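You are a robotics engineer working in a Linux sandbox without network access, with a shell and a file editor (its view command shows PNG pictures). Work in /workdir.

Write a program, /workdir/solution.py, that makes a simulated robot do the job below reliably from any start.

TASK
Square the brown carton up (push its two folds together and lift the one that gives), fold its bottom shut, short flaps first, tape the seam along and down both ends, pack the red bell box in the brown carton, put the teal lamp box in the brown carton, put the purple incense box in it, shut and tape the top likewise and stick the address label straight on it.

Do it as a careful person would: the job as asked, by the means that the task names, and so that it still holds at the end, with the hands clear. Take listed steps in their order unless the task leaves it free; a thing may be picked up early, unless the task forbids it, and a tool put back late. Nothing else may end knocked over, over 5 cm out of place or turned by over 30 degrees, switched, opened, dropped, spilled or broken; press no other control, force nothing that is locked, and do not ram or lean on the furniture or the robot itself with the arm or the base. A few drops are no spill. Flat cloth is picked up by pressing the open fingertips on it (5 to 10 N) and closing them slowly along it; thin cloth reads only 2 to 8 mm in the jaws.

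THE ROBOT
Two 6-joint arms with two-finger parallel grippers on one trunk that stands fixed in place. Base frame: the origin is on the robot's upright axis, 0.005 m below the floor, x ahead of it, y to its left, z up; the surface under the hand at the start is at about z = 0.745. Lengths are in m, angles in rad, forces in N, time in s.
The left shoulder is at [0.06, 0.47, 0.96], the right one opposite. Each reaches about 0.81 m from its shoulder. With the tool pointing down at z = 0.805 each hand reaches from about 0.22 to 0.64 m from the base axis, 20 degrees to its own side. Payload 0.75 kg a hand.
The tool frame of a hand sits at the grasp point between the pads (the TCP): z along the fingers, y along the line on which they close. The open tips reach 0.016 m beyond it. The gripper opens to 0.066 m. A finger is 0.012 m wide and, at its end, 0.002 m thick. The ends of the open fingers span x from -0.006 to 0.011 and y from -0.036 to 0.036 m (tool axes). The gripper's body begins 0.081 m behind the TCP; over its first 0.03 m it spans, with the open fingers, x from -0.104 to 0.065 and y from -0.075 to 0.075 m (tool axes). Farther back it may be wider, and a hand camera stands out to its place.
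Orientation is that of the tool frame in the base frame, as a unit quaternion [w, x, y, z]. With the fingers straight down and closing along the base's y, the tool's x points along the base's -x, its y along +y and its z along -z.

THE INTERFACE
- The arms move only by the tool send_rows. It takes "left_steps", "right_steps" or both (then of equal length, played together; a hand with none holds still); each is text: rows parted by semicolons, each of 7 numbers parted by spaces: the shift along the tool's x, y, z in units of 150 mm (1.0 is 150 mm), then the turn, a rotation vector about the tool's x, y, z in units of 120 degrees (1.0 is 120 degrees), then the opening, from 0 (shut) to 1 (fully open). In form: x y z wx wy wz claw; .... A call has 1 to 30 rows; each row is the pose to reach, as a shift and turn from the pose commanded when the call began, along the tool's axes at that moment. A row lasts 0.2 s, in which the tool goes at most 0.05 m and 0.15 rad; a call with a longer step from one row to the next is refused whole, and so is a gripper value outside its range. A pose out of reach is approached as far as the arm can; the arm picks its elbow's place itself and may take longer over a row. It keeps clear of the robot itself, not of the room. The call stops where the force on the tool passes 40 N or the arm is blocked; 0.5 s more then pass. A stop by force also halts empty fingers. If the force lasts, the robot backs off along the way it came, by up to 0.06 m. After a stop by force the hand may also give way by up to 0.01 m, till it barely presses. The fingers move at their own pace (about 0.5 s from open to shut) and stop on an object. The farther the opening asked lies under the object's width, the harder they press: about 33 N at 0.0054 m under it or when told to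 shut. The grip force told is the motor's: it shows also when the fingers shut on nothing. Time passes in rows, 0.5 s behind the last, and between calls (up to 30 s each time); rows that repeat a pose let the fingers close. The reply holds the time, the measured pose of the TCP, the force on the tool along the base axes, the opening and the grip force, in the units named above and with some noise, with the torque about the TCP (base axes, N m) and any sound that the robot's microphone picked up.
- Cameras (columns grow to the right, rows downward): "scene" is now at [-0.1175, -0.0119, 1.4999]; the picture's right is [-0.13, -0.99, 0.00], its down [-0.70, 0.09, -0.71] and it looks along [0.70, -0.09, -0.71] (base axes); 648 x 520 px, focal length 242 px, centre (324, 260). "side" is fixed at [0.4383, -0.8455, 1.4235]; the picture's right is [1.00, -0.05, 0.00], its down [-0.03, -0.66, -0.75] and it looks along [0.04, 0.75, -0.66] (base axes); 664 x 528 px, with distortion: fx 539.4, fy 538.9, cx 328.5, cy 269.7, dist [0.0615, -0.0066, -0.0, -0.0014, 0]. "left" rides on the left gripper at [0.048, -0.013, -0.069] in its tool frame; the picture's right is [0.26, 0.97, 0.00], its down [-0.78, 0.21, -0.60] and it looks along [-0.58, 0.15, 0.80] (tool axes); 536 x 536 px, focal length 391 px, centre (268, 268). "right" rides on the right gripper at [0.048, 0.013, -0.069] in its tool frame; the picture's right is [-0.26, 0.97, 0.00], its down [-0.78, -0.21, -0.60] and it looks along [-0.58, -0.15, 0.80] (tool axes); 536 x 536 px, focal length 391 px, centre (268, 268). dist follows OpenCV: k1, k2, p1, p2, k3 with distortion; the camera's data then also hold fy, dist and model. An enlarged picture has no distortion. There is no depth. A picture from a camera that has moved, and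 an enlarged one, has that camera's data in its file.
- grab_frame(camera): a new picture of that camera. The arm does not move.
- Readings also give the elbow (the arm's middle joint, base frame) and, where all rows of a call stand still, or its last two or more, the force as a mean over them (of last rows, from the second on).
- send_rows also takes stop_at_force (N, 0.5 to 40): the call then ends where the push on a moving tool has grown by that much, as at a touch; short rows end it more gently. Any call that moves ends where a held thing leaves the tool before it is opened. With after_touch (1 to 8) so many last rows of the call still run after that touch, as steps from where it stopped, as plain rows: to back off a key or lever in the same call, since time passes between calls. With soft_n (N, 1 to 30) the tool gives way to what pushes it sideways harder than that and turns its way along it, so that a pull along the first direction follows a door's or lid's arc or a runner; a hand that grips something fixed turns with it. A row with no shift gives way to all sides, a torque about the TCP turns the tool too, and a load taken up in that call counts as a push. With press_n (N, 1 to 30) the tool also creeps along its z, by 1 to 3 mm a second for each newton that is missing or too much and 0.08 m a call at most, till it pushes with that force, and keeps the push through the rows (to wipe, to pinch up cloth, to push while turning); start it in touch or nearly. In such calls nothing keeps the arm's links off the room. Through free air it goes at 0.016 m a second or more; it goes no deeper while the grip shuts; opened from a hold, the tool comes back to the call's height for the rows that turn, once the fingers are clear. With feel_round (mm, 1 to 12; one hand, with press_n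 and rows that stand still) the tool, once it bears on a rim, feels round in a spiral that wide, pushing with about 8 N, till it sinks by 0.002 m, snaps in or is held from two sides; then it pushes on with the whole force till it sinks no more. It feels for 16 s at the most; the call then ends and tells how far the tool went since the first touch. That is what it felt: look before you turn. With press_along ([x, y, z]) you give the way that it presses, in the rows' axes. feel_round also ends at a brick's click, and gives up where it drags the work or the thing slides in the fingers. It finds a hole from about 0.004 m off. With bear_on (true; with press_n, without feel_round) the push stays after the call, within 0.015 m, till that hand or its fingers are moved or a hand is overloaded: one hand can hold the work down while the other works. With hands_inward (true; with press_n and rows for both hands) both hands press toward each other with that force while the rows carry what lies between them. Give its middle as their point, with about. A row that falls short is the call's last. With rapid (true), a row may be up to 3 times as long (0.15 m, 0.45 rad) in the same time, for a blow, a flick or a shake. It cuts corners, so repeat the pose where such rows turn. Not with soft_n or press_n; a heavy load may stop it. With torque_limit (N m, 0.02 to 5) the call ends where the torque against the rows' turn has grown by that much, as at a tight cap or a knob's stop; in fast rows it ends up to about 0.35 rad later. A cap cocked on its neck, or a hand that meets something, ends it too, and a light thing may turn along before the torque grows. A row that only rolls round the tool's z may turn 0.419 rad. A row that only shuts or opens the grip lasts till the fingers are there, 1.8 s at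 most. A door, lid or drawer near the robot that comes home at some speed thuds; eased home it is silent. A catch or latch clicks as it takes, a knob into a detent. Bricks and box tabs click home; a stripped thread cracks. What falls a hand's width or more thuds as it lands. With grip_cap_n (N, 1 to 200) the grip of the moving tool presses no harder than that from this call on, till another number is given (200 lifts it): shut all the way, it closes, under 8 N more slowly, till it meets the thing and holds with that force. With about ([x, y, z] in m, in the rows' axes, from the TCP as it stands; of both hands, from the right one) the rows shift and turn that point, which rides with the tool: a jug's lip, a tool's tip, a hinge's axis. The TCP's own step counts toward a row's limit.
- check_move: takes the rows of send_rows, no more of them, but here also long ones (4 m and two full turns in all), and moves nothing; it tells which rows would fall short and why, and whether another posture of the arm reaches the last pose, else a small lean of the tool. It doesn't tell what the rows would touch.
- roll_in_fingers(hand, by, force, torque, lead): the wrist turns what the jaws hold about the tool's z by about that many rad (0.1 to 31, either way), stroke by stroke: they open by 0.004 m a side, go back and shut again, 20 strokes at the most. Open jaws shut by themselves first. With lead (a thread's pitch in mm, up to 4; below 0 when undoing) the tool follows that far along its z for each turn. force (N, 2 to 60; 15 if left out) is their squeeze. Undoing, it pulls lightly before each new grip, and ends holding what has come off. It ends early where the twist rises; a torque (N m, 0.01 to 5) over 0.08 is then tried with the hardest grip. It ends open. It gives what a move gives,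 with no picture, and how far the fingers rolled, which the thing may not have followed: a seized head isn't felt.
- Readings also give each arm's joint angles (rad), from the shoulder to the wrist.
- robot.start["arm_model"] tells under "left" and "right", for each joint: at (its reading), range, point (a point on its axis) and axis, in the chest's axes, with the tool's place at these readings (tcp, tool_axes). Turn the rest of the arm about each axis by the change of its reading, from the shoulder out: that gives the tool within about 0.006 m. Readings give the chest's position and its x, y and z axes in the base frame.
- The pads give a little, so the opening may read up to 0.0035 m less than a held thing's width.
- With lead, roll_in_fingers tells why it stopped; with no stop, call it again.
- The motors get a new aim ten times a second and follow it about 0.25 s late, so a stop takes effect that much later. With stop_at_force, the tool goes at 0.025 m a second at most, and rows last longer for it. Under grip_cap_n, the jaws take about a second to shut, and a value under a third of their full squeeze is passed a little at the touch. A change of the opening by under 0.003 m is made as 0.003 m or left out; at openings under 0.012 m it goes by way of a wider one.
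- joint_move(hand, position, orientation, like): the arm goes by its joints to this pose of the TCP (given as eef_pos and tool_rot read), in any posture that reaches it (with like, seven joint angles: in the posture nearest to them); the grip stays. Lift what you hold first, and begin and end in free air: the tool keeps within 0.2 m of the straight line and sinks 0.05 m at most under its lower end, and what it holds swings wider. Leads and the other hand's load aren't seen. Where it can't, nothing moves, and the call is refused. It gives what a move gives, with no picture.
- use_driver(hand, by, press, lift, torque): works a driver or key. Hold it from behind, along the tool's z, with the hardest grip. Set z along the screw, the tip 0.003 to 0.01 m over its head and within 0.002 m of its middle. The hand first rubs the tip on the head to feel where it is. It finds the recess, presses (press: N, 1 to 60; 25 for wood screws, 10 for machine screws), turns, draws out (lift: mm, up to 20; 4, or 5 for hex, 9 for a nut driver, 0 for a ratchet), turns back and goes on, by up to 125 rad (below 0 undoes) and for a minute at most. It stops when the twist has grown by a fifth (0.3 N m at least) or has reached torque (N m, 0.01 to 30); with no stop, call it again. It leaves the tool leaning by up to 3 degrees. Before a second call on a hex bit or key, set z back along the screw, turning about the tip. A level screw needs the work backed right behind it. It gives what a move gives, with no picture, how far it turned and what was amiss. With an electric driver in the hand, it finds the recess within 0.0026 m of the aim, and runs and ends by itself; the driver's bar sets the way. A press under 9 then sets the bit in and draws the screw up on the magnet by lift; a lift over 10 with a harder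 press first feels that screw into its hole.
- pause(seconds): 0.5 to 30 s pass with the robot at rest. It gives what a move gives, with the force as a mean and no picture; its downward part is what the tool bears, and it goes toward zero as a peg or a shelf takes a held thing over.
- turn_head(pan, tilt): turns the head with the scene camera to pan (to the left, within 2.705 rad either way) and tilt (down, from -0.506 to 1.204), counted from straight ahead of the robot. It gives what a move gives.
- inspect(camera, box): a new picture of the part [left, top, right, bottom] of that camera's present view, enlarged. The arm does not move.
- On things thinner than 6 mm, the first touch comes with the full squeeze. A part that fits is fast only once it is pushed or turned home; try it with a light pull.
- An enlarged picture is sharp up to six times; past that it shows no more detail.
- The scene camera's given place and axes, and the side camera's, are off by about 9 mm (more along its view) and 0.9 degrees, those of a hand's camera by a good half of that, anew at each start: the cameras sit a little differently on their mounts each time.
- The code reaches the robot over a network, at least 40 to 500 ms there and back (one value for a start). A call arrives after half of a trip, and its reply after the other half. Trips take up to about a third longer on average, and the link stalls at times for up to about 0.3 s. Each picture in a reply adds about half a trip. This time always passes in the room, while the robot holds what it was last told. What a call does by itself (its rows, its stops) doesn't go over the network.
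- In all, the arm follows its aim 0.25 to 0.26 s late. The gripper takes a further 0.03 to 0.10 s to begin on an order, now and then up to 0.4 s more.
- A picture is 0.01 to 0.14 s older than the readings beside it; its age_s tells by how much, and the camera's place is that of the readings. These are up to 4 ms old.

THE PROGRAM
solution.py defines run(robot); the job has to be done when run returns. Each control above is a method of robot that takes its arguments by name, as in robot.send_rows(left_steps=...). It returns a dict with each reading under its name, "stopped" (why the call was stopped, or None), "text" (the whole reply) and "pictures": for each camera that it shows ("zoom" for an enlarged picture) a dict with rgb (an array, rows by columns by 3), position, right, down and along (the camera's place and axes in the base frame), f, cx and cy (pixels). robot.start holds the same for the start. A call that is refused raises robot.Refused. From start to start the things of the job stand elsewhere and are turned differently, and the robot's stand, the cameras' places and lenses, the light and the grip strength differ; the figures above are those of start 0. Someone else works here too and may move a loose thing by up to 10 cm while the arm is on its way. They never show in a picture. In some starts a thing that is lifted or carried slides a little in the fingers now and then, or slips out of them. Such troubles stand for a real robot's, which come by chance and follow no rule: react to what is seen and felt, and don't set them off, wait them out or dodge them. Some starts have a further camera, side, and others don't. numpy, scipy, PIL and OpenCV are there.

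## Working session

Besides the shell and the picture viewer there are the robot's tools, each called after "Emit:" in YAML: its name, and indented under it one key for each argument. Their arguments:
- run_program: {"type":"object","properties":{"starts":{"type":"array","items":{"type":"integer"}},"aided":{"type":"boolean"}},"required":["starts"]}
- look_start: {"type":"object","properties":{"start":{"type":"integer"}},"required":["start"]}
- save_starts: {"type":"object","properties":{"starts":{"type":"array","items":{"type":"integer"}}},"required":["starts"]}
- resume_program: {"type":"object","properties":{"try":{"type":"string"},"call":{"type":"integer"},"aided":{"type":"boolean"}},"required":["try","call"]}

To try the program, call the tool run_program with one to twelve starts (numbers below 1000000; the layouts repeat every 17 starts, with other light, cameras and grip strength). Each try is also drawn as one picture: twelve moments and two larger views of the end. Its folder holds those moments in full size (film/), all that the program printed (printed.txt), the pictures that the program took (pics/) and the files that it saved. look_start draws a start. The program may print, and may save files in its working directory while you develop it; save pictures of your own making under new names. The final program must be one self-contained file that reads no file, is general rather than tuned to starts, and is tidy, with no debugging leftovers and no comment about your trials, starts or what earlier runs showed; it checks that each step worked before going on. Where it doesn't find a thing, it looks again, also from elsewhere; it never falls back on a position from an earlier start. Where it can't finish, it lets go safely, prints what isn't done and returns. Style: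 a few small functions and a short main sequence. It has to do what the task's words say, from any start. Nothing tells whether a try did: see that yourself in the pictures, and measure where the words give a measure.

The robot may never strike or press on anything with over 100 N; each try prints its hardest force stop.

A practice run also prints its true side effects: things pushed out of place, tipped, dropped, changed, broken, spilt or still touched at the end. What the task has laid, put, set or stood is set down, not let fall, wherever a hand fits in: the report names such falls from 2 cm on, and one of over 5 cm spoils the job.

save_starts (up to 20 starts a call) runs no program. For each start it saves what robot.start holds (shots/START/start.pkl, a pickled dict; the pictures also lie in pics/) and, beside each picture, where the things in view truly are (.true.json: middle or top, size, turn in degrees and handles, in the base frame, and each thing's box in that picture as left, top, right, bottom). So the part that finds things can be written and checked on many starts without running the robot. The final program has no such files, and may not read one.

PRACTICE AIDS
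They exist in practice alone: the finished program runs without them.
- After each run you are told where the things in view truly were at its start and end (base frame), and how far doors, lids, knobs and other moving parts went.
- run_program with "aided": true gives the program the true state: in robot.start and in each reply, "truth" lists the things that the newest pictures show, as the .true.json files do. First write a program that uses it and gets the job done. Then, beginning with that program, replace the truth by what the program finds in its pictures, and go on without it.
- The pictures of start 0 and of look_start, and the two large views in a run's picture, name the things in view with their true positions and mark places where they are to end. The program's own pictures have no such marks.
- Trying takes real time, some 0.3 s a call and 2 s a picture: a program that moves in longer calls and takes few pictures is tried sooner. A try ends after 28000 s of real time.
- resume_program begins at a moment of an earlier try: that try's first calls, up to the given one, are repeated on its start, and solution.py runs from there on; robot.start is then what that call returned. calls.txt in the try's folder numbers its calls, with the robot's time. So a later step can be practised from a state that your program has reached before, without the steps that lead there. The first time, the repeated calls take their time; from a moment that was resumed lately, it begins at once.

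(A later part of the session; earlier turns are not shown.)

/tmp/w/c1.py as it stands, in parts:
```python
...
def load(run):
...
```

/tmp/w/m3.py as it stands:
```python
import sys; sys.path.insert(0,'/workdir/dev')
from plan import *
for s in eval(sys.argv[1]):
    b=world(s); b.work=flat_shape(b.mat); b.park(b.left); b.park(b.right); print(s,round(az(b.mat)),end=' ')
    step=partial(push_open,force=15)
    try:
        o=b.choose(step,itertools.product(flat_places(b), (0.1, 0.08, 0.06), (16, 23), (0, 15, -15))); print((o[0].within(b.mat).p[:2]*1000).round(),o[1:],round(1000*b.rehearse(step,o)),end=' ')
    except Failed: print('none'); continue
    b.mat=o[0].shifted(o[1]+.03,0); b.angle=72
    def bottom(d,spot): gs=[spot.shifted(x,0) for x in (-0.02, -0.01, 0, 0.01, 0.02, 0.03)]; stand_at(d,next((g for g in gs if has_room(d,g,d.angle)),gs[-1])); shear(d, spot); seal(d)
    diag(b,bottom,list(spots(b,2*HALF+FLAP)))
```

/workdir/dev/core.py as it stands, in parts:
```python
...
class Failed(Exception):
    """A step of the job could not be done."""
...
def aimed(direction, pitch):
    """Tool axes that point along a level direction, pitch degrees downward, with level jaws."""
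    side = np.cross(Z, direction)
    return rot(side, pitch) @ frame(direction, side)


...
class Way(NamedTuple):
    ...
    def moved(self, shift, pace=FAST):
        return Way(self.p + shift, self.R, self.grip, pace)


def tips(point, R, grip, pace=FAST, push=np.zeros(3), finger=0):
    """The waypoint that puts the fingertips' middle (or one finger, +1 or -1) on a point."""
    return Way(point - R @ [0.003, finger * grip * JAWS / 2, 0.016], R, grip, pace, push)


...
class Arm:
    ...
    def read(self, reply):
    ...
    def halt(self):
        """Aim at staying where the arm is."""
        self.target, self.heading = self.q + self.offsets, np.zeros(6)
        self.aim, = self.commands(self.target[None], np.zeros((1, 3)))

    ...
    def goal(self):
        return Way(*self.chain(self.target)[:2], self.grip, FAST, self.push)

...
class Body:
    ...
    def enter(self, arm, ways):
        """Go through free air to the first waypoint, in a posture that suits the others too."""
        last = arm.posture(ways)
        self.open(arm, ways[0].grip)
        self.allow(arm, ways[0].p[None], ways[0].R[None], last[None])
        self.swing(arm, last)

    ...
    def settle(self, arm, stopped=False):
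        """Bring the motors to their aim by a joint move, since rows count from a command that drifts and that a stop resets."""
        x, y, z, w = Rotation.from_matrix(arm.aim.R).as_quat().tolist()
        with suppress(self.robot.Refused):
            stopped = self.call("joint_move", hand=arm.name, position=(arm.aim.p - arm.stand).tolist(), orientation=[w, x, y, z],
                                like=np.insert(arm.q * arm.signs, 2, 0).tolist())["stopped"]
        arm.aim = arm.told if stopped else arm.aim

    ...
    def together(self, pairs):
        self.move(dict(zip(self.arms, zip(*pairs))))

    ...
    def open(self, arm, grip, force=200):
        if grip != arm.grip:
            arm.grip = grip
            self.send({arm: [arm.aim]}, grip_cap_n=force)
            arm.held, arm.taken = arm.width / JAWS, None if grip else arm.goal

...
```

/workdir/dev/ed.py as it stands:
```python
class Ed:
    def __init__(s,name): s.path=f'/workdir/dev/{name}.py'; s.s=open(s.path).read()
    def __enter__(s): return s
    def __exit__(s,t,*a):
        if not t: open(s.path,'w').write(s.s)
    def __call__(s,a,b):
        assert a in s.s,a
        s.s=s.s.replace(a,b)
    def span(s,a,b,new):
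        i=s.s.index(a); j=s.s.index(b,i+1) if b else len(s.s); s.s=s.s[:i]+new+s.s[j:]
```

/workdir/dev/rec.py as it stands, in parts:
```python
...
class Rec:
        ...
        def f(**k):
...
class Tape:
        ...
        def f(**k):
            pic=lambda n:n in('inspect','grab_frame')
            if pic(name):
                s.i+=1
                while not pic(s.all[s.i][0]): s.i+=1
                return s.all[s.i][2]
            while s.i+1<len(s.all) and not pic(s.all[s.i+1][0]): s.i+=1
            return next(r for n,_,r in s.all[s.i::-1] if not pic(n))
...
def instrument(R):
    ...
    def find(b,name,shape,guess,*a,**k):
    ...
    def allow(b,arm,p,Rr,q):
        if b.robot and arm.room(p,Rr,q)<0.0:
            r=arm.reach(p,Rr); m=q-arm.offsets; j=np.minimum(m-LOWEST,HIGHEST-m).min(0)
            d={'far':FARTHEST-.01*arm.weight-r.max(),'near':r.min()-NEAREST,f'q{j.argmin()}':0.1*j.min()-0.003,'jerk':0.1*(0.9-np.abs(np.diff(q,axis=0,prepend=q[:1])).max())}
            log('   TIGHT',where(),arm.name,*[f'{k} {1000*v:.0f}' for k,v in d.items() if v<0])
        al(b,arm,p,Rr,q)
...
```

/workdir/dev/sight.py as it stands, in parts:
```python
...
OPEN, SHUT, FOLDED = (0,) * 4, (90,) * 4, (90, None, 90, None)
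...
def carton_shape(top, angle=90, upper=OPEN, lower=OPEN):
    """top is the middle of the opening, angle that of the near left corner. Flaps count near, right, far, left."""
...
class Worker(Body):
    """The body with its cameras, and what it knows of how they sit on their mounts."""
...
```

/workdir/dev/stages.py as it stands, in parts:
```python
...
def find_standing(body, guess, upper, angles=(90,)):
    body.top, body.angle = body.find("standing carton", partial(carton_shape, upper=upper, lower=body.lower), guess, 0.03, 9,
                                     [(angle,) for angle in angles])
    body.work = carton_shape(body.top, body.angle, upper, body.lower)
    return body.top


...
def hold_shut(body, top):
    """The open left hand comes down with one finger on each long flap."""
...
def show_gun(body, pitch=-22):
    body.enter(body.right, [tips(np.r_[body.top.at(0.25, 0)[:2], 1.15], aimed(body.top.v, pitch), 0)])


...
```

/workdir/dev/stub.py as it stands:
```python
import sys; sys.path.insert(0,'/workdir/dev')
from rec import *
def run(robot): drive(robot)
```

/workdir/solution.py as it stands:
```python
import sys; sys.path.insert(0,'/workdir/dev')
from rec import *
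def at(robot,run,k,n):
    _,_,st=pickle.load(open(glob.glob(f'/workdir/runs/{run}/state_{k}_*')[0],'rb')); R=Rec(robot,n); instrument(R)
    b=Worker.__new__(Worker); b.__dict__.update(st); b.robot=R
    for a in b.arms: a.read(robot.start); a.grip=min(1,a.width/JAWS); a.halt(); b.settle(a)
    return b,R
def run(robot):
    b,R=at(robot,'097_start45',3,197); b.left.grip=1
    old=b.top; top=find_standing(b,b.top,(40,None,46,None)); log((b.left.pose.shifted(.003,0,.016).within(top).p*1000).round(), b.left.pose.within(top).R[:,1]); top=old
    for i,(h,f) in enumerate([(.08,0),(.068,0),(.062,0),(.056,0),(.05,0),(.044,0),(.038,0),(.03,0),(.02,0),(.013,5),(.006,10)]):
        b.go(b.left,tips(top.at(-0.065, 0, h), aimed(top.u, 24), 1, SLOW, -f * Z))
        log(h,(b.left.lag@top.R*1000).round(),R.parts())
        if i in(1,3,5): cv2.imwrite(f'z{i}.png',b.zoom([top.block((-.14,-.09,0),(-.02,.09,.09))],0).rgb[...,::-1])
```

```bash
cd /workdir && cp dev/stub.py solution.py && cat >> dev/rec.py <<'E'
def at(robot,run,k,n):
    """worker with the state of step k, the arms as they are now"""
    _,_,st=pickle.load(open(glob.glob(f'/workdir/runs/{run}/state_{k}_*')[0],'rb')); R=Rec(robot,n); instrument(R)
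    b=Worker.__new__(Worker); b.__dict__.update(st); b.robot=R
    for a in b.arms: a.read(robot.start); a.grip=min(1,a.width/JAWS); a.halt(); b.settle(a)
    return b,R
E
python3 - <<'E'
import sys; sys.path.insert(0,'dev')
from ed import Ed
with Ed('stages') as e:
    e.span('def hold_shut','def fold_flaps','''def hold_shut(body):
    """The open left hand comes down with one finger on each long flap, and again if it has shifted the carton."""
    def shape(top, near, far):
        return carton_shape(top, body.angle, (near, None, far, None), body.lower)

    for _ in range(4):
        top, *folds = body.find("standing carton", shape, body.top, 0.03, 9, [(40, 46), (33, 46), (52, 52), (90, 90)])
        body.top, body.work = top, shape(top, *folds)
        ways = [tips(top.at(-0.065, v, height), aimed(top.u, pitch), 1, pace, -force * Z) for v, height, pitch, pace, force in
                [(-0.004, 0.08, 30, SLOW, 0), (-0.002, 0.04, 30, 0.003, 5), (0, 0.006, 24, 0.002, 10)]]
        body.enter(body.left, ways)
        body.go(body.left, *ways)
        if body.left.lag[2] < 0.004:
            return find_standing(body, top, FOLDED)
        body.go(body.left, ways[0])
    raise Failed("the flaps do not lie flat")


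''')
    e('''    body.together([(on_near(36, 0), on_far(54, 0)), (on_near(73, 0), on_far(54, 0))])''',
      '''    body.together([(on_near(36, 0), on_far(45, 0)), (on_near(73, 0), on_far(45, 0))])''')
    e('''    body.together([(on_near(50, 0), on_far(56, 0)), (on_near(50, 0.4, 0.15), on_far(56, 0.4, 0.16))])
    body.work = carton_shape(top, 90, (50, 90, 50, 90), body.lower)
    hold_shut(body, top)
    find_standing(body, top, FOLDED)
''','''    body.together([(on_near(43, 0), on_far(47, 0)), (on_near(43, 0.4, 0.15), on_far(47, 0.4, 0.16))])
    hold_shut(body)
''')
    e('''        hold_shut(body, find_standing(body, body.top, FOLDED))
''','''        find_standing(body, body.top, FOLDED)
''')
    e('''        body.go(body.right, body.right.goal.moved(0.06 * Z, STEADY))
    raise Failed("the tape does not take")''','''        body.together([[arm.goal.moved(0.06 * Z, STEADY) for arm in body.arms]])
        show_gun(body)
        hold_shut(body)
    raise Failed("the tape does not take")''')
E
cat > /tmp/w/r3.py <<'E'
import sys; sys.path.insert(0,'/workdir/dev')
from plan import *
print([(f[17:-4].split('/')[0][-2:],round(1000*pickle.load(open(f,'rb'))[2]['left'].lag[2])) for f in sorted(glob.glob('/workdir/runs/09[67]*/state_4_*')+glob.glob('/workdir/runs/09[67]*/state_10_*'))])
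E
export OMP_NUM_THREADS=1; python3 /tmp/w/r3.py; sed -i "s/'far':FARTHEST-.01\*arm.weight-r.max()/'far':(FARTHEST-.01*arm.weight-r.max())\/(1+.5*arm.weight)/" dev/plan.py; (python3 /tmp/w/m3.py "range(0,9)" > /tmp/w/a.txt 2>&1 &  python3 /tmp/w/m3.py "range(9,17)" > /tmp/w/b.txt 2>&1; wait); cat /tmp/w/a.txt /tmp/w/b.txt | sed 's/  */ /g; s/ .*bottom//' | cut -c1-120
```

```text
[('35', 0), ('37', 1), ('39', 0), ('39', 0), ('40', 0), ('40', -1), ('45', 0), ('46', 0), ('46', 0), ('35', 1), ('35', 0), ('37', 12), ('41', -1), ('42', -2), ('43', 1), ('43', 0), ('44', -1), ('44', -1), ('45', 8)]
0 1/1 0s [ 0.27 -0.065] az-68 roll:422r arm 13
1 4/17 4s [ 0.32 -0.065] az-68 fold_long:300r q4 13; fold_long:301r q4 13; roll:422r arm 13
2 6/60 7s [ 0.27 -0.09] az-72 fold_long:300r q4 11; fold_long:301r q4 11; roll:422r far 11
3 7/30 7s [ 0.32 -0.065] az-72 roll:422r far 12
4 5/6 2s [ 0.27 -0.09] az-68 roll:422r arm 13; roll:422r far 13
5 5/5 3s [ 0.295 -0.065] az-68 hover:380r q5 13; lift:370r q5 13; lift:372r q5 13
6 5/13 3s [ 0.295 -0.065] az-72 roll:422r arm 13
7 6/18 4s [ 0.295 -0.09 ] az-68 fold_long:300r q4 13; fold_long:301r q4 13; roll:422r arm 13
8 2/4 1s [ 0.27 -0.065] az-72 roll:422r arm 13
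9 5/27 4s [ 0.32 -0.065] az-72 fold_long:300r q4 12; fold_long:301r q4 12; shear:200l far 12
10 1/1 0s [ 0.27 -0.065] az-68 fold_long:300r q4 12; fold_long:301r q4 12
11 25/45 10s [ 0.27 -0.01] az-76 hover:380r q5 4; lift:370r q5 4; lift:372r q5 4
12 23/48 9s [ 0.27 -0.065] az-72 stand_up:179r platform 11
13 1/1 0s [ 0.27 -0.065] az-68 roll:422r arm 13
14 4/13 4s [ 0.295 -0.065] az-72 roll:422r far 12
15 3/16 2s [ 0.27 -0.09] az-72 fold_long:300r q4 14; fold_long:301r q4 14
16 17/37 6s [ 0.27 -0.04] az-64 stand_up:179r platform 5
```

Emit:
run_program:
  starts: [37,45,41,42,47,48,49,50]
  aided: true

```text
start 37: the program ran to its end; ended at 1650 s after 501 calls; force stops 7, the hardest at 40 N; side effects: order gun is still touched; picture: runs/099_start37/film.png
truly, at the start (base frame, m): brown carton middle [0.44, -0.085, 0.735], turned -83.0 degrees; red bell box middle [0.528, 0.228, 0.783], turned -94.0 degrees; brown carton inside top [0.395, -0.09, 0.822], turned -83.0 degrees; teal lamp box middle [0.521, 0.128, 0.775], turned -94.0 degrees; purple incense box middle [0.609, 0.172, 0.763], turned -94.0 degrees; address label middle [0.384, 0.188, 0.82], turned -94.0 degrees; brown carton left bottom flap middle [0.346, -0.061, 0.742], turned to 0.0 degrees (shut 90.0, open 0.0); brown carton front bottom flap middle [0.346, -0.096, 0.735], turned to 0.0 degrees (shut 90.0, open 0.0); brown carton left wall middle [0.435, -0.05, 0.742], turned to 2.0 degrees (shut 90.0, open 0.0); brown carton back bottom flap middle [0.368, -0.265, 0.745], turned to 0.0 degrees (shut 90.0, open 0.0); label feeder middle [0.41, 0.186, 0.783], turned -94.0 degrees; brown carton left top flap middle [0.524, -0.038, 0.742], turned to 0.0 degrees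 (shut 90.0, open 0.0); brown carton back wall middle [0.461, -0.253, 0.745], turned to 178.0 degrees (shut 90.0, open 0.0); brown carton front top flap middle [0.533, -0.073, 0.735], turned to 0.0 degrees (shut 90.0, open 0.0); order board middle [0.479, 0.181, 0.739], turned -94.0 degrees
truly, at the end (base frame, m): brown carton middle [0.496, -0.105, 0.786], turned -71.0 degrees; red bell box middle [0.452, -0.062, 0.778], turned -71.0 degrees; brown carton inside top [0.414, -0.134, 0.741], turned -71.0 degrees; teal lamp box middle [0.471, -0.125, 0.767], turned -159.0 degrees; purple incense box middle [0.371, -0.118, 0.758], turned -72.0 degrees; address label middle [0.384, 0.188, 0.82], turned -94.0 degrees; red tape gun middle [0.327, 0.101, 0.904], turned -72.0 degrees; label feeder middle [0.41, 0.186, 0.783], turned -94.0 degrees; brown carton left wall middle [0.374, -0.021, 0.786], turned to 88.1 degrees (shut 90.0, open 0.0); order board middle [0.479, 0.181, 0.739], turned -94.0 degrees; brown carton left top flap middle [0.39, -0.061, 0.832], turned to 90.0 degrees (shut 90.0, open 0.0); brown carton left bottom flap middle [0.39, -0.061, 0.739], turned to 89.7 degrees (shut 90.0, open 0.0); brown carton front top flap middle [0.455, -0.119, 0.836], turned to 90.3 degrees (shut 90.0, open 0.0); brown carton back top flap middle [0.374, -0.153, 0.836], turned to 90.2 degrees (shut 90.0, open 0.0); brown carton back wall middle [0.334, -0.167, 0.786], turned to 91.9 degrees (shut 90.0, open 0.0); brown carton front bottom flap middle [0.455, -0.119, 0.735], turned to 90.0 degrees (shut 90.0, open 0.0)
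truly, parts that move: brown carton left bottom flap turns from 90 (shut) to 0 (open) degrees: 0 at the start, 0 to 106.7 on the way, 89.7 at the end; brown carton front bottom flap turns from 90 (shut) to 0 (open) degrees: 0 at the start, -0.6 to 90.3 on the way, 90 at the end; brown carton left wall turns from 90 (shut) to 0 (open) degrees: 2 at the start, 2 to 135 on the way, 88.1 at the end; brown carton back bottom flap turns from 90 (shut) to 0 (open) degrees: 0 at the start, -0.7 to 90.3 on the way, 90 at the end; brown carton left top flap turns from 90 (shut) to 0 (open) degrees: 0 at the start, 0 to 100.6 on the way, 90 at the end; brown carton back wall turns from 90 (shut) to 0 (open) degrees: 178 at the start, 45 to 178 on the way, 91.9 at the end; brown carton front top flap turns from 90 (shut) to 0 (open) degrees: 0 at the start, -0.6 to 90.3 on the way, 90.3 at the end; brown carton back top flap turns from 90 (shut) to 0 (open) degrees: 0 at the start, -0.4 to 90.3 on the way, 90.2 at the end

start 45: the program ran to its end; ended at 1483 s after 470 calls; force stops 0; side effects: none; picture: runs/099_start45/film.png
truly, at the start (base frame, m): brown carton middle [0.415, -0.123, 0.747], turned -114.0 degrees; red bell box middle [0.55, 0.154, 0.795], turned -104.0 degrees; brown carton inside top [0.374, -0.105, 0.834], turned -114.0 degrees; teal lamp box middle [0.526, 0.057, 0.788], turned -104.0 degrees; purple incense box middle [0.62, 0.085, 0.776], turned -104.0 degrees; address label middle [0.402, 0.139, 0.833], turned -104.0 degrees; red tape gun middle [0.333, -0.532, 0.787], turned -15.0 degrees; tape gun board middle [0.351, -0.54, 0.752], turned -103.0 degrees; brown carton right top flap middle [0.414, -0.347, 0.75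], turned to -0.0 degrees (shut 90.0, open 0.0); brown carton back top flap middle [0.432, -0.316, 0.757], turned to 0.0 degrees (shut 90.0, open 0.0); brown carton back wall middle [0.346, -0.278, 0.757], turned to 178.0 degrees (shut 90.0, open 0.0); brown carton back bottom flap middle [0.26, -0.24, 0.757], turned to 0.0 degrees (shut 90.0, open 0.0); brown carton front top flap middle [0.5, -0.161, 0.747], turned to 0.0 degrees (shut 90.0, open 0.0)
truly, at the end (base frame, m): brown carton middle [0.509, -0.197, 0.798], turned -60.0 degrees; red bell box middle [0.459, -0.168, 0.79], turned -61.0 degrees; brown carton inside top [0.433, -0.24, 0.753], turned -60.0 degrees; teal lamp box middle [0.489, -0.22, 0.779], turned -150.0 degrees; purple incense box middle [0.678, 0.086, 0.771], turned -87.0 degrees; address label middle [0.402, 0.139, 0.833], turned -104.0 degrees; brown carton right top flap middle [0.495, -0.349, 0.888], turned to 0.0 degrees (shut 90.0, open 0.0); brown carton back top flap middle [0.361, -0.289, 0.892], turned to -0.0 degrees (shut 90.0, open 0.0); brown carton front top flap middle [0.509, -0.197, 0.892], turned to -0.6 degrees (shut 90.0, open 0.0); brown carton right wall middle [0.495, -0.349, 0.798], turned to 87.8 degrees (shut 90.0, open 0.0); brown carton left top flap middle [0.374, -0.137, 0.888], turned to -0.0 degrees (shut 90.0, open 0.0); brown carton back wall middle [0.361, -0.289, 0.798], turned to 92.2 degrees (shut 90.0, open 0.0); red tape gun middle [0.34, -0.523, 0.787], turned -2.0 degrees; brown carton right bottom flap middle [0.472, -0.312, 0.751], turned to 89.9 degrees (shut 90.0, open 0.0); brown carton back bottom flap middle [0.398, -0.267, 0.747], turned to 90.2 degrees (shut 90.0, open 0.0); brown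 carton front bottom flap middle [0.471, -0.219, 0.747], turned to 90.1 degrees (shut 90.0, open 0.0)
truly, parts that move: brown carton right top flap turns from 90 (shut) to 0 (open) degrees: -0 at the start, -0 to -0 on the way, 0 at the end; brown carton back top flap turns from 90 (shut) to 0 (open) degrees: 0 at the start, 0 to 1.1 on the way, -0 at the end; brown carton back wall turns from 90 (shut) to 0 (open) degrees: 178 at the start, 45 to 178 on the way, 92.2 at the end; brown carton back bottom flap turns from 90 (shut) to 0 (open) degrees: 0 at the start, -1 to 90.3 on the way, 90.2 at the end; brown carton front top flap turns from 90 (shut) to 0 (open) degrees: 0 at the start, -0.7 to 1.3 on the way, -0.6 at the end; brown carton left wall turns from 90 (shut) to 0 (open) degrees: 2 at the start, 2 to 135 on the way, 87.8 at the end; brown carton left bottom flap turns from 90 (shut) to 0 (open) degrees: 0 at the start, 0 to 107 on the way, 89.9 at the end; brown carton front bottom flap turns from 90 (shut) to 0 (open) degrees: 0 at the start, -1.1 to 90.3 on the way, 90.1 at the end

start 41: the program ran to its end; ended at 835 s after 269 calls; force stops 7, the hardest at 40 N; side effects: order gun is still touched; picture: runs/099_start41/film.png
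truly, at the start (base frame, m): brown carton middle [0.397, -0.072, 0.734], turned -80.0 degrees; red bell box middle [0.46, 0.238, 0.782], turned -81.0 degrees; brown carton inside top [0.353, -0.08, 0.821], turned -80.0 degrees; teal lamp box middle [0.476, 0.139, 0.774], turned -81.0 degrees; purple incense box middle [0.552, 0.202, 0.762], turned -81.0 degrees; address label middle [0.33, 0.166, 0.819], turned -81.0 degrees; brown carton left bottom flap middle [0.302, -0.054, 0.741], turned to 0.0 degrees (shut 90.0, open 0.0); brown carton front bottom flap middle [0.305, -0.089, 0.734], turned to 0.0 degrees (shut 90.0, open 0.0); brown carton left wall middle [0.391, -0.038, 0.741], turned to 2.0 degrees (shut 90.0, open 0.0); label feeder middle [0.355, 0.17, 0.782], turned -81.0 degrees; brown carton back bottom flap middle [0.336, -0.256, 0.744], turned to 0.0 degrees (shut 90.0, open 0.0); brown carton back wall middle [0.428, -0.239, 0.744], turned to 178.0 degrees (shut 90.0, open 0.0); brown carton left top flap middle [0.479, -0.021, 0.741], turned to 0.0 degrees (shut 90.0, open 0.0); brown carton front top flap middle [0.49, -0.055, 0.734], turned to 0.0 degrees (shut 90.0, open 0.0); brown carton right bottom flap middle [0.346, -0.29, 0.737], turned to -0.0 degrees (shut 90.0, open 0.0); brown carton right wall middle [0.435, -0.274, 0.737], turned to 2.0 degrees (shut 90.0, open 0.0)
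truly, at the end (base frame, m): brown carton middle [0.3, -0.154, 0.869], turned -67.0 degrees; red bell box middle [0.46, 0.238, 0.782], turned -81.0 degrees; brown carton inside top [0.38, -0.12, 0.913], turned -67.0 degrees; teal lamp box middle [0.476, 0.139, 0.774], turned -81.0 degrees; purple incense box middle [0.552, 0.202, 0.762], turned -81.0 degrees; address label middle [0.33, 0.166, 0.819], turned -81.0 degrees; red tape gun middle [0.265, 0.107, 0.98], turned -63.0 degrees; brown carton left wall middle [0.333, -0.009, 0.869], turned to 88.9 degrees (shut 90.0, open 0.0); label feeder middle [0.355, 0.17, 0.782], turned -81.0 degrees; brown carton left bottom flap middle [0.349, -0.049, 0.916], turned to 90.0 degrees (shut 90.0, open 0.0); brown carton left top flap middle [0.333, -0.009, 0.779], turned to 0.0 degrees (shut 90.0, open 0.0); order board middle [0.423, 0.181, 0.738], turned -81.0 degrees; brown carton front bottom flap middle [0.34, -0.137, 0.919], turned to 90.2 degrees (shut 90.0, open 0.0); brown carton back bottom flap middle [0.421, -0.106, 0.919], turned to 90.3 degrees (shut 90.0, open 0.0); brown carton back wall middle [0.461, -0.089, 0.869], turned to 91.1 degrees (shut 90.0, open 0.0); brown carton front top flap middle [0.301, -0.154, 0.775], turned to 0.5 degrees (shut 90.0, open 0.0)
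truly, parts that move: brown carton left bottom flap turns from 90 (shut) to 0 (open) degrees: 0 at the start, 0 to 106.7 on the way, 90 at the end; brown carton front bottom flap turns from 90 (shut) to 0 (open) degrees: 0 at the start, -0.6 to 90.3 on the way, 90.2 at the end; brown carton left wall turns from 90 (shut) to 0 (open) degrees: 2 at the start, 2 to 135 on the way, 88.9 at the end; brown carton back bottom flap turns from 90 (shut) to 0 (open) degrees: 0 at the start, -1.9 to 90.3 on the way, 90.3 at the end; brown carton back wall turns from 90 (shut) to 0 (open) degrees: 178 at the start, 45 to 178 on the way, 91.1 at the end; brown carton left top flap turns from 90 (shut) to 0 (open) degrees: 0 at the start, 0 to 0 on the way, 0 at the end; brown carton front top flap turns from 90 (shut) to 0 (open) degrees: 0 at the start, -0.8 to 1 on the way, 0.5 at the end; brown carton right bottom flap turns from 90 (shut) to 0 (open) degrees: -0 at the start, -0 to 151.9 on the way, 92.4 at the end

start 42: the program ran to its end; ended at 910 s after 273 calls; force stops 7, the hardest at 40 N; side effects: order gun is still touched; picture: runs/099_start42/film.png
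truly, at the start (base frame, m): brown carton middle [0.443, -0.138, 0.732], turned -86.0 degrees; red bell box middle [0.488, 0.18, 0.78], turned -86.0 degrees; brown carton inside top [0.399, -0.141, 0.819], turned -86.0 degrees; teal lamp box middle [0.494, 0.08, 0.772], turned -86.0 degrees; purple incense box middle [0.576, 0.136, 0.76], turned -86.0 degrees; address label middle [0.351, 0.121, 0.818], turned -86.0 degrees; label feeder middle [0.377, 0.123, 0.78], turned -86.0 degrees; order board middle [0.446, 0.127, 0.736], turned -86.0 degrees; brown carton back bottom flap middle [0.361, -0.314, 0.742], turned to 0.0 degrees (shut 90.0, open 0.0); brown carton front bottom flap middle [0.35, -0.144, 0.732], turned to 0.0 degrees (shut 90.0, open 0.0); brown carton left bottom flap middle [0.351, -0.109, 0.739], turned to 0.0 degrees (shut 90.0, open 0.0); brown carton back wall middle [0.454, -0.308, 0.742], turned to 178.0 degrees (shut 90.0, open 0.0); brown carton right bottom flap middle [0.367, -0.349, 0.735], turned to -0.0 degrees (shut 90.0, open 0.0); brown carton left wall middle [0.441, -0.103, 0.739], turned to 2.0 degrees (shut 90.0, open 0.0); brown carton right wall middle [0.457, -0.343, 0.735], turned to 2.0 degrees (shut 90.0, open 0.0); brown carton back top flap middle [0.548, -0.302, 0.742], turned to 0.0 degrees (shut 90.0, open 0.0)
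truly, at the end (base frame, m): brown carton middle [0.314, -0.169, 0.867], turned -71.0 degrees; red bell box middle [0.488, 0.18, 0.78], turned -86.0 degrees; brown carton inside top [0.396, -0.141, 0.912], turned -71.0 degrees; teal lamp box middle [0.494, 0.08, 0.772], turned -86.0 degrees; purple incense box middle [0.576, 0.136, 0.76], turned -86.0 degrees; address label middle [0.351, 0.121, 0.818], turned -86.0 degrees; red tape gun middle [0.304, 0.099, 0.98], turned -69.0 degrees; label feeder middle [0.377, 0.123, 0.78], turned -86.0 degrees; brown carton left wall middle [0.358, -0.029, 0.867], turned to 87.8 degrees (shut 90.0, open 0.0); brown carton left bottom flap middle [0.371, -0.07, 0.914], turned to 90.0 degrees (shut 90.0, open 0.0); brown carton left top flap middle [0.358, -0.029, 0.777], turned to 0.0 degrees (shut 90.0, open 0.0); order board middle [0.446, 0.127, 0.736], turned -86.0 degrees; brown carton front bottom flap middle [0.355, -0.155, 0.917], turned to 90.2 degrees (shut 90.0, open 0.0); brown carton back bottom flap middle [0.44, -0.133, 0.917], turned to 90.3 degrees (shut 90.0, open 0.0); brown carton back wall middle [0.481, -0.119, 0.867], turned to 92.2 degrees (shut 90.0, open 0.0); brown carton front top flap middle [0.315, -0.169, 0.773], turned to 0.8 degrees (shut 90.0, open 0.0)
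truly, parts that move: brown carton back bottom flap turns from 90 (shut) to 0 (open) degrees: 0 at the start, -1.9 to 90.3 on the way, 90.3 at the end; brown carton front bottom flap turns from 90 (shut) to 0 (open) degrees: 0 at the start, -1.3 to 90.3 on the way, 90.2 at the end; brown carton left bottom flap turns from 90 (shut) to 0 (open) degrees: 0 at the start, 0 to 104.8 on the way, 90 at the end; brown carton back wall turns from 90 (shut) to 0 (open) degrees: 178 at the start, 45 to 178 on the way, 92.2 at the end; brown carton right bottom flap turns from 90 (shut) to 0 (open) degrees: -0 at the start, -0 to 148.6 on the way, 90.3 at the end; brown carton left wall turns from 90 (shut) to 0 (open) degrees: 2 at the start, 2 to 135 on the way, 87.8 at the end; brown carton right wall turns from 90 (shut) to 0 (open) degrees: 2 at the start, 2 to 135 on the way, 87.8 at the end; brown carton back top flap turns from 90 (shut) to 0 (open) degrees: 0 at the start, -0.3 to 2.2 on the way, -0.3 at the end

start 47: the program ran to its end; ended at 1684 s after 577 calls; force stops 0; side effects: order gun is still touched; carton back top is still touched; carton front top is still touched; picture: runs/099_start47/film.png
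truly, at the start (base frame, m): brown carton middle [0.416, -0.18, 0.741], turned -91.0 degrees; red bell box middle [0.457, 0.137, 0.788], turned -89.0 degrees; brown carton inside top [0.371, -0.179, 0.827], turned -91.0 degrees; teal lamp box middle [0.459, 0.037, 0.781], turned -89.0 degrees; purple incense box middle [0.543, 0.088, 0.769], turned -89.0 degrees; address label middle [0.318, 0.085, 0.826], turned -89.0 degrees; label feeder middle [0.344, 0.085, 0.788], turned -89.0 degrees; order board middle [0.413, 0.086, 0.745], turned -89.0 degrees; brown carton left bottom flap middle [0.327, -0.142, 0.748], turned to 0.0 degrees (shut 90.0, open 0.0); brown carton front bottom flap middle [0.322, -0.177, 0.741], turned to 0.0 degrees (shut 90.0, open 0.0); brown carton left wall middle [0.417, -0.145, 0.748], turned to 2.0 degrees (shut 90.0, open 0.0); brown carton left top flap middle [0.507, -0.147, 0.748], turned to 0.0 degrees (shut 90.0, open 0.0); brown carton back bottom flap middle [0.318, -0.347, 0.751], turned to 0.0 degrees (shut 90.0, open 0.0); brown carton back wall middle [0.412, -0.35, 0.751], turned to 178.0 degrees (shut 90.0, open 0.0); brown carton front top flap middle [0.51, -0.182, 0.741], turned to 0.0 degrees (shut 90.0, open 0.0); brown carton right bottom flap middle [0.321, -0.382, 0.744], turned to -0.0 degrees (shut 90.0, open 0.0)
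truly, at the end (base frame, m): brown carton middle [0.45, -0.17, 0.791], turned -76.0 degrees; red bell box middle [0.409, -0.124, 0.784], turned -75.0 degrees; brown carton inside top [0.366, -0.192, 0.747], turned -76.0 degrees; teal lamp box middle [0.425, -0.187, 0.772], turned -165.0 degrees; purple incense box middle [0.327, -0.171, 0.764], turned -76.0 degrees; address label middle [0.318, 0.085, 0.826], turned -89.0 degrees; brown carton left top flap middle [0.349, -0.118, 0.838], turned to 90.0 degrees (shut 90.0, open 0.0); brown carton left wall middle [0.336, -0.077, 0.791], turned to 87.9 degrees (shut 90.0, open 0.0); red tape gun middle [0.411, -0.457, 1.099], turned 13.0 degrees; brown carton front top flap middle [0.408, -0.181, 0.842], turned to 90.3 degrees (shut 90.0, open 0.0); brown carton back top flap middle [0.325, -0.209, 0.842], turned to 90.3 degrees (shut 90.0, open 0.0); brown carton left bottom flap middle [0.349, -0.118, 0.744], turned to 89.7 degrees (shut 90.0, open 0.0); brown carton back wall middle [0.284, -0.219, 0.791], turned to 92.1 degrees (shut 90.0, open 0.0); brown carton front bottom flap middle [0.408, -0.181, 0.741], turned to 90.0 degrees (shut 90.0, open 0.0); brown carton back bottom flap middle [0.325, -0.209, 0.741], turned to 90.0 degrees (shut 90.0, open 0.0); brown carton right top flap middle [0.385, -0.271, 0.836], turned to 93.1 degrees (shut 90.0, open 0.0)
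truly, parts that move: brown carton left bottom flap turns from 90 (shut) to 0 (open) degrees: 0 at the start, 0 to 108.1 on the way, 89.7 at the end; brown carton front bottom flap turns from 90 (shut) to 0 (open) degrees: 0 at the start, -1.2 to 90.3 on the way, 90 at the end; brown carton left wall turns from 90 (shut) to 0 (open) degrees: 2 at the start, 2 to 135 on the way, 87.9 at the end; brown carton left top flap turns from 90 (shut) to 0 (open) degrees: 0 at the start, 0 to 100.5 on the way, 90 at the end; brown carton back bottom flap turns from 90 (shut) to 0 (open) degrees: 0 at the start, -2.2 to 90.3 on the way, 90 at the end; brown carton back wall turns from 90 (shut) to 0 (open) degrees: 178 at the start, 45 to 178 on the way, 92.1 at the end; brown carton front top flap turns from 90 (shut) to 0 (open) degrees: 0 at the start, -0.9 to 90.3 on the way, 90.3 at the end; brown carton right bottom flap turns from 90 (shut) to 0 (open) degrees: -0 at the start, -0 to 152.7 on the way, 89.7 at the end

start 48: the program ran to its end; ended at 876 s after 269 calls; force stops 7, the hardest at 40 N; side effects: order gun is still touched; picture: runs/099_start48/film.png
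truly, at the start (base frame, m): brown carton middle [0.45, -0.121, 0.738], turned -102.0 degrees; red bell box middle [0.581, 0.173, 0.786], turned -102.0 degrees; brown carton inside top [0.407, -0.111, 0.825], turned -102.0 degrees; teal lamp box middle [0.559, 0.075, 0.778], turned -102.0 degrees; purple incense box middle [0.653, 0.106, 0.766], turned -102.0 degrees; address label middle [0.433, 0.154, 0.823], turned -102.0 degrees; brown carton front bottom flap middle [0.359, -0.101, 0.738], turned to 0.0 degrees (shut 90.0, open 0.0); brown carton left bottom flap middle [0.37, -0.068, 0.745], turned to 0.0 degrees (shut 90.0, open 0.0); brown carton back bottom flap middle [0.323, -0.267, 0.748], turned to 0.0 degrees (shut 90.0, open 0.0); brown carton left wall middle [0.458, -0.087, 0.745], turned to 2.0 degrees (shut 90.0, open 0.0); brown carton back wall middle [0.414, -0.287, 0.748], turned to 178.0 degrees (shut 90.0, open 0.0); brown carton left top flap middle [0.546, -0.106, 0.745], turned to 0.0 degrees (shut 90.0, open 0.0); brown carton front top flap middle [0.542, -0.141, 0.738], turned to 0.0 degrees (shut 90.0, open 0.0); brown carton back top flap middle [0.506, -0.307, 0.748], turned to 0.0 degrees (shut 90.0, open 0.0); label feeder middle [0.459, 0.148, 0.786], turned -102.0 degrees; order board middle [0.526, 0.134, 0.742], turned -102.0 degrees
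truly, at the end (base frame, m): brown carton middle [0.317, -0.164, 0.873], turned -73.0 degrees; red bell box middle [0.581, 0.173, 0.786], turned -102.0 degrees; brown carton inside top [0.4, -0.138, 0.917], turned -73.0 degrees; teal lamp box middle [0.559, 0.075, 0.778], turned -102.0 degrees; purple incense box middle [0.653, 0.106, 0.766], turned -102.0 degrees; address label middle [0.433, 0.154, 0.823], turned -102.0 degrees; red tape gun middle [0.307, 0.091, 0.99], turned -69.0 degrees; brown carton left wall middle [0.364, -0.025, 0.873], turned to 87.8 degrees (shut 90.0, open 0.0); brown carton left bottom flap middle [0.376, -0.067, 0.92], turned to 90.0 degrees (shut 90.0, open 0.0); label feeder middle [0.459, 0.148, 0.786], turned -102.0 degrees; brown carton left top flap middle [0.364, -0.025, 0.783], turned to 0.0 degrees (shut 90.0, open 0.0); brown carton front bottom flap middle [0.358, -0.151, 0.923], turned to 90.2 degrees (shut 90.0, open 0.0); brown carton back bottom flap middle [0.443, -0.131, 0.923], turned to 90.3 degrees (shut 90.0, open 0.0); order board middle [0.526, 0.134, 0.742], turned -102.0 degrees; brown carton back wall middle [0.485, -0.118, 0.873], turned to 92.2 degrees (shut 90.0, open 0.0); brown carton front top flap middle [0.318, -0.164, 0.779], turned to 0.8 degrees (shut 90.0, open 0.0)
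truly, parts that move: brown carton front bottom flap turns from 90 (shut) to 0 (open) degrees: 0 at the start, -0.5 to 90.3 on the way, 90.2 at the end; brown carton left bottom flap turns from 90 (shut) to 0 (open) degrees: 0 at the start, 0 to 106.6 on the way, 90 at the end; brown carton back bottom flap turns from 90 (shut) to 0 (open) degrees: 0 at the start, -7.4 to 90.3 on the way, 90.3 at the end; brown carton left wall turns from 90 (shut) to 0 (open) degrees: 2 at the start, 2 to 135 on the way, 87.8 at the end; brown carton back wall turns from 90 (shut) to 0 (open) degrees: 178 at the start, 45 to 178 on the way, 92.2 at the end; brown carton left top flap turns from 90 (shut) to 0 (open) degrees: 0 at the start, 0 to 0 on the way, 0 at the end; brown carton front top flap turns from 90 (shut) to 0 (open) degrees: 0 at the start, -0.2 to 1 on the way, 0.8 at the end; brown carton back top flap turns from 90 (shut) to 0 (open) degrees: 0 at the start, 0 to 2.1 on the way, -0 at the end

start 49: the program ran to its end; ended at 1672 s after 538 calls; force stops 0; side effects: none; picture: runs/099_start49/film.png
truly, at the start (base frame, m): brown carton middle [0.471, -0.164, 0.738], turned -88.0 degrees; red bell box middle [0.524, 0.153, 0.786], turned -88.0 degrees; brown carton inside top [0.426, -0.166, 0.825], turned -88.0 degrees; teal lamp box middle [0.528, 0.053, 0.778], turned -88.0 degrees; purple incense box middle [0.611, 0.106, 0.766], turned -88.0 degrees; address label middle [0.386, 0.098, 0.824], turned -88.0 degrees; label feeder middle [0.412, 0.099, 0.786], turned -88.0 degrees; brown carton left bottom flap middle [0.38, -0.132, 0.745], turned to 0.0 degrees (shut 90.0, open 0.0); brown carton front bottom flap middle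 [0.377, -0.168, 0.738], turned to 0.0 degrees (shut 90.0, open 0.0); order board middle [0.481, 0.102, 0.742], turned -88.0 degrees; brown carton back bottom flap middle [0.384, -0.337, 0.748], turned to 0.0 degrees (shut 90.0, open 0.0); brown carton left wall middle [0.47, -0.129, 0.745], turned to 2.0 degrees (shut 90.0, open 0.0); brown carton right bottom flap middle [0.389, -0.372, 0.741], turned to -0.0 degrees (shut 90.0, open 0.0); brown carton back wall middle [0.477, -0.334, 0.748], turned to 178.0 degrees (shut 90.0, open 0.0); brown carton right wall middle [0.479, -0.369, 0.741], turned to 2.0 degrees (shut 90.0, open 0.0); brown carton left top flap middle [0.559, -0.126, 0.745], turned to 0.0 degrees (shut 90.0, open 0.0)
truly, at the end (base frame, m): brown carton middle [0.479, -0.162, 0.789], turned -68.0 degrees; red bell box middle [0.434, -0.125, 0.781], turned -67.0 degrees; brown carton inside top [0.399, -0.194, 0.744], turned -68.0 degrees; teal lamp box middle [0.456, -0.18, 0.77], turned -159.0 degrees; purple incense box middle [0.357, -0.181, 0.761], turned -68.0 degrees; address label middle [0.358, -0.202, 0.841], turned -157.0 degrees; brown carton right top flap middle [0.428, -0.271, 0.834], turned to 91.5 degrees (shut 90.0, open 0.0); brown carton back top flap middle [0.361, -0.217, 0.839], turned to 90.2 degrees (shut 90.0, open 0.0); brown carton right wall middle [0.446, -0.31, 0.789], turned to 87.8 degrees (shut 90.0, open 0.0); brown carton front top flap middle [0.439, -0.178, 0.839], turned to 90.2 degrees (shut 90.0, open 0.0); brown carton back wall middle [0.321, -0.233, 0.789], turned to 92.2 degrees (shut 90.0, open 0.0); brown carton left top flap middle [0.372, -0.124, 0.836], turned to 90.0 degrees (shut 90.0, open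 0.0); red tape gun middle [0.478, -0.594, 0.777], turned 2.0 degrees; brown carton right bottom flap middle [0.428, -0.271, 0.742], turned to 89.7 degrees (shut 90.0, open 0.0)
truly, parts that move: brown carton left bottom flap turns from 90 (shut) to 0 (open) degrees: 0 at the start, 0 to 110.8 on the way, 89.7 at the end; brown carton front bottom flap turns from 90 (shut) to 0 (open) degrees: 0 at the start, -1.3 to 90.3 on the way, 90 at the end; brown carton back bottom flap turns from 90 (shut) to 0 (open) degrees: 0 at the start, -0.8 to 90.3 on the way, 90 at the end; brown carton left wall turns from 90 (shut) to 0 (open) degrees: 2 at the start, 2 to 135 on the way, 87.8 at the end; brown carton right bottom flap turns from 90 (shut) to 0 (open) degrees: -0 at the start, -0 to 149.7 on the way, 89.7 at the end; brown carton back wall turns from 90 (shut) to 0 (open) degrees: 178 at the start, 45 to 178 on the way, 92.2 at the end; brown carton right wall turns from 90 (shut) to 0 (open) degrees: 2 at the start, 2 to 135 on the way, 87.8 at the end; brown carton left top flap turns from 90 (shut) to 0 (open) degrees: 0 at the start, -0.1 to 100.5 on the way, 90 at the end

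start 50: the program ran to its end; ended at 714 s after 208 calls; force stops 0; side effects: none; picture: runs/099_start50/film.png
truly, at the start (base frame, m): brown carton middle [0.333, -0.19, 0.733], turned -94.0 degrees; red bell box middle [0.463, 0.121, 0.781], turned -95.0 degrees; brown carton inside top [0.289, -0.187, 0.82], turned -94.0 degrees; teal lamp box middle [0.456, 0.021, 0.773], turned -95.0 degrees; purple incense box middle [0.544, 0.065, 0.761], turned -95.0 degrees; address label middle [0.32, 0.082, 0.819], turned -95.0 degrees; label feeder middle [0.346, 0.08, 0.781], turned -95.0 degrees; brown carton left wall middle [0.336, -0.155, 0.74], turned to 2.0 degrees (shut 90.0, open 0.0); brown carton left top flap middle [0.426, -0.162, 0.74], turned to 0.0 degrees (shut 90.0, open 0.0); brown carton front top flap middle [0.427, -0.197, 0.733], turned to 0.0 degrees (shut 90.0, open 0.0); order board middle [0.415, 0.075, 0.737], turned -95.0 degrees; brown carton left bottom flap middle [0.246, -0.149, 0.74], turned to 0.0 degrees (shut 90.0, open 0.0); brown carton back wall middle [0.321, -0.36, 0.743], turned to 178.0 degrees (shut 90.0, open 0.0); brown carton front bottom flap middle [0.24, -0.184, 0.733], turned to 0.0 degrees (shut 90.0, open 0.0); brown carton back top flap middle [0.415, -0.367, 0.743], turned to 0.0 degrees (shut 90.0, open 0.0); brown carton back bottom flap middle [0.227, -0.353, 0.743], turned to 0.0 degrees (shut 90.0, open 0.0)
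truly, at the end (base frame, m): brown carton middle [0.416, -0.36, 0.733], turned -118.0 degrees; red bell box middle [0.463, 0.121, 0.781], turned -95.0 degrees; brown carton inside top [0.377, -0.34, 0.82], turned -118.0 degrees; teal lamp box middle [0.456, 0.021, 0.773], turned -95.0 degrees; purple incense box middle [0.544, 0.065, 0.761], turned -95.0 degrees; address label middle [0.32, 0.082, 0.819], turned -95.0 degrees; brown carton back bottom flap middle [0.337, -0.32, 0.927], turned to -28.1 degrees (shut 90.0, open 0.0); brown carton back wall middle [0.416, -0.361, 0.907], turned to 90.4 degrees (shut 90.0, open 0.0); brown carton left bottom flap middle [0.393, -0.212, 0.82], turned to 0.9 degrees (shut 90.0, open 0.0); brown carton right bottom flap middle [0.28, -0.425, 0.82], turned to 1.4 degrees (shut 90.0, open 0.0); brown carton back top flap middle [0.499, -0.405, 0.908], turned to -1.0 degrees (shut 90.0, open 0.0); brown carton left wall middle [0.473, -0.253, 0.82], turned to 89.6 degrees (shut 90.0, open 0.0); brown carton right wall middle [0.359, -0.469, 0.82], turned to 89.6 degrees (shut 90.0, open 0.0); label feeder middle [0.346, 0.08, 0.781], turned -95.0 degrees; brown carton front bottom flap middle [0.333, -0.316, 0.734], turned to 0.6 degrees (shut 90.0, open 0.0); brown carton left top flap middle [0.552, -0.296, 0.82], turned to 1.2 degrees (shut 90.0, open 0.0)
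truly, parts that move: brown carton left wall turns from 90 (shut) to 0 (open) degrees: 2 at the start, 2 to 135 on the way, 89.6 at the end; brown carton left top flap turns from 90 (shut) to 0 (open) degrees: 0 at the start, 0 to 4.8 on the way, 1.2 at the end; brown carton front top flap turns from 90 (shut) to 0 (open) degrees: 0 at the start, 0 to 0.8 on the way, 0.8 at the end; brown carton left bottom flap turns from 90 (shut) to 0 (open) degrees: 0 at the start, 0 to 2.5 on the way, 0.9 at the end; brown carton back wall turns from 90 (shut) to 0 (open) degrees: 178 at the start, 45 to 178 on the way, 90.4 at the end; brown carton front bottom flap turns from 90 (shut) to 0 (open) degrees: 0 at the start, -0.1 to 0.6 on the way, 0.6 at the end; brown carton back top flap turns from 90 (shut) to 0 (open) degrees: 0 at the start, -2 to 0 on the way, -1 at the end; brown carton back bottom flap turns from 90 (shut) to 0 (open) degrees: 0 at the start, -68.6 to 0 on the way, -28.1 at the end
```

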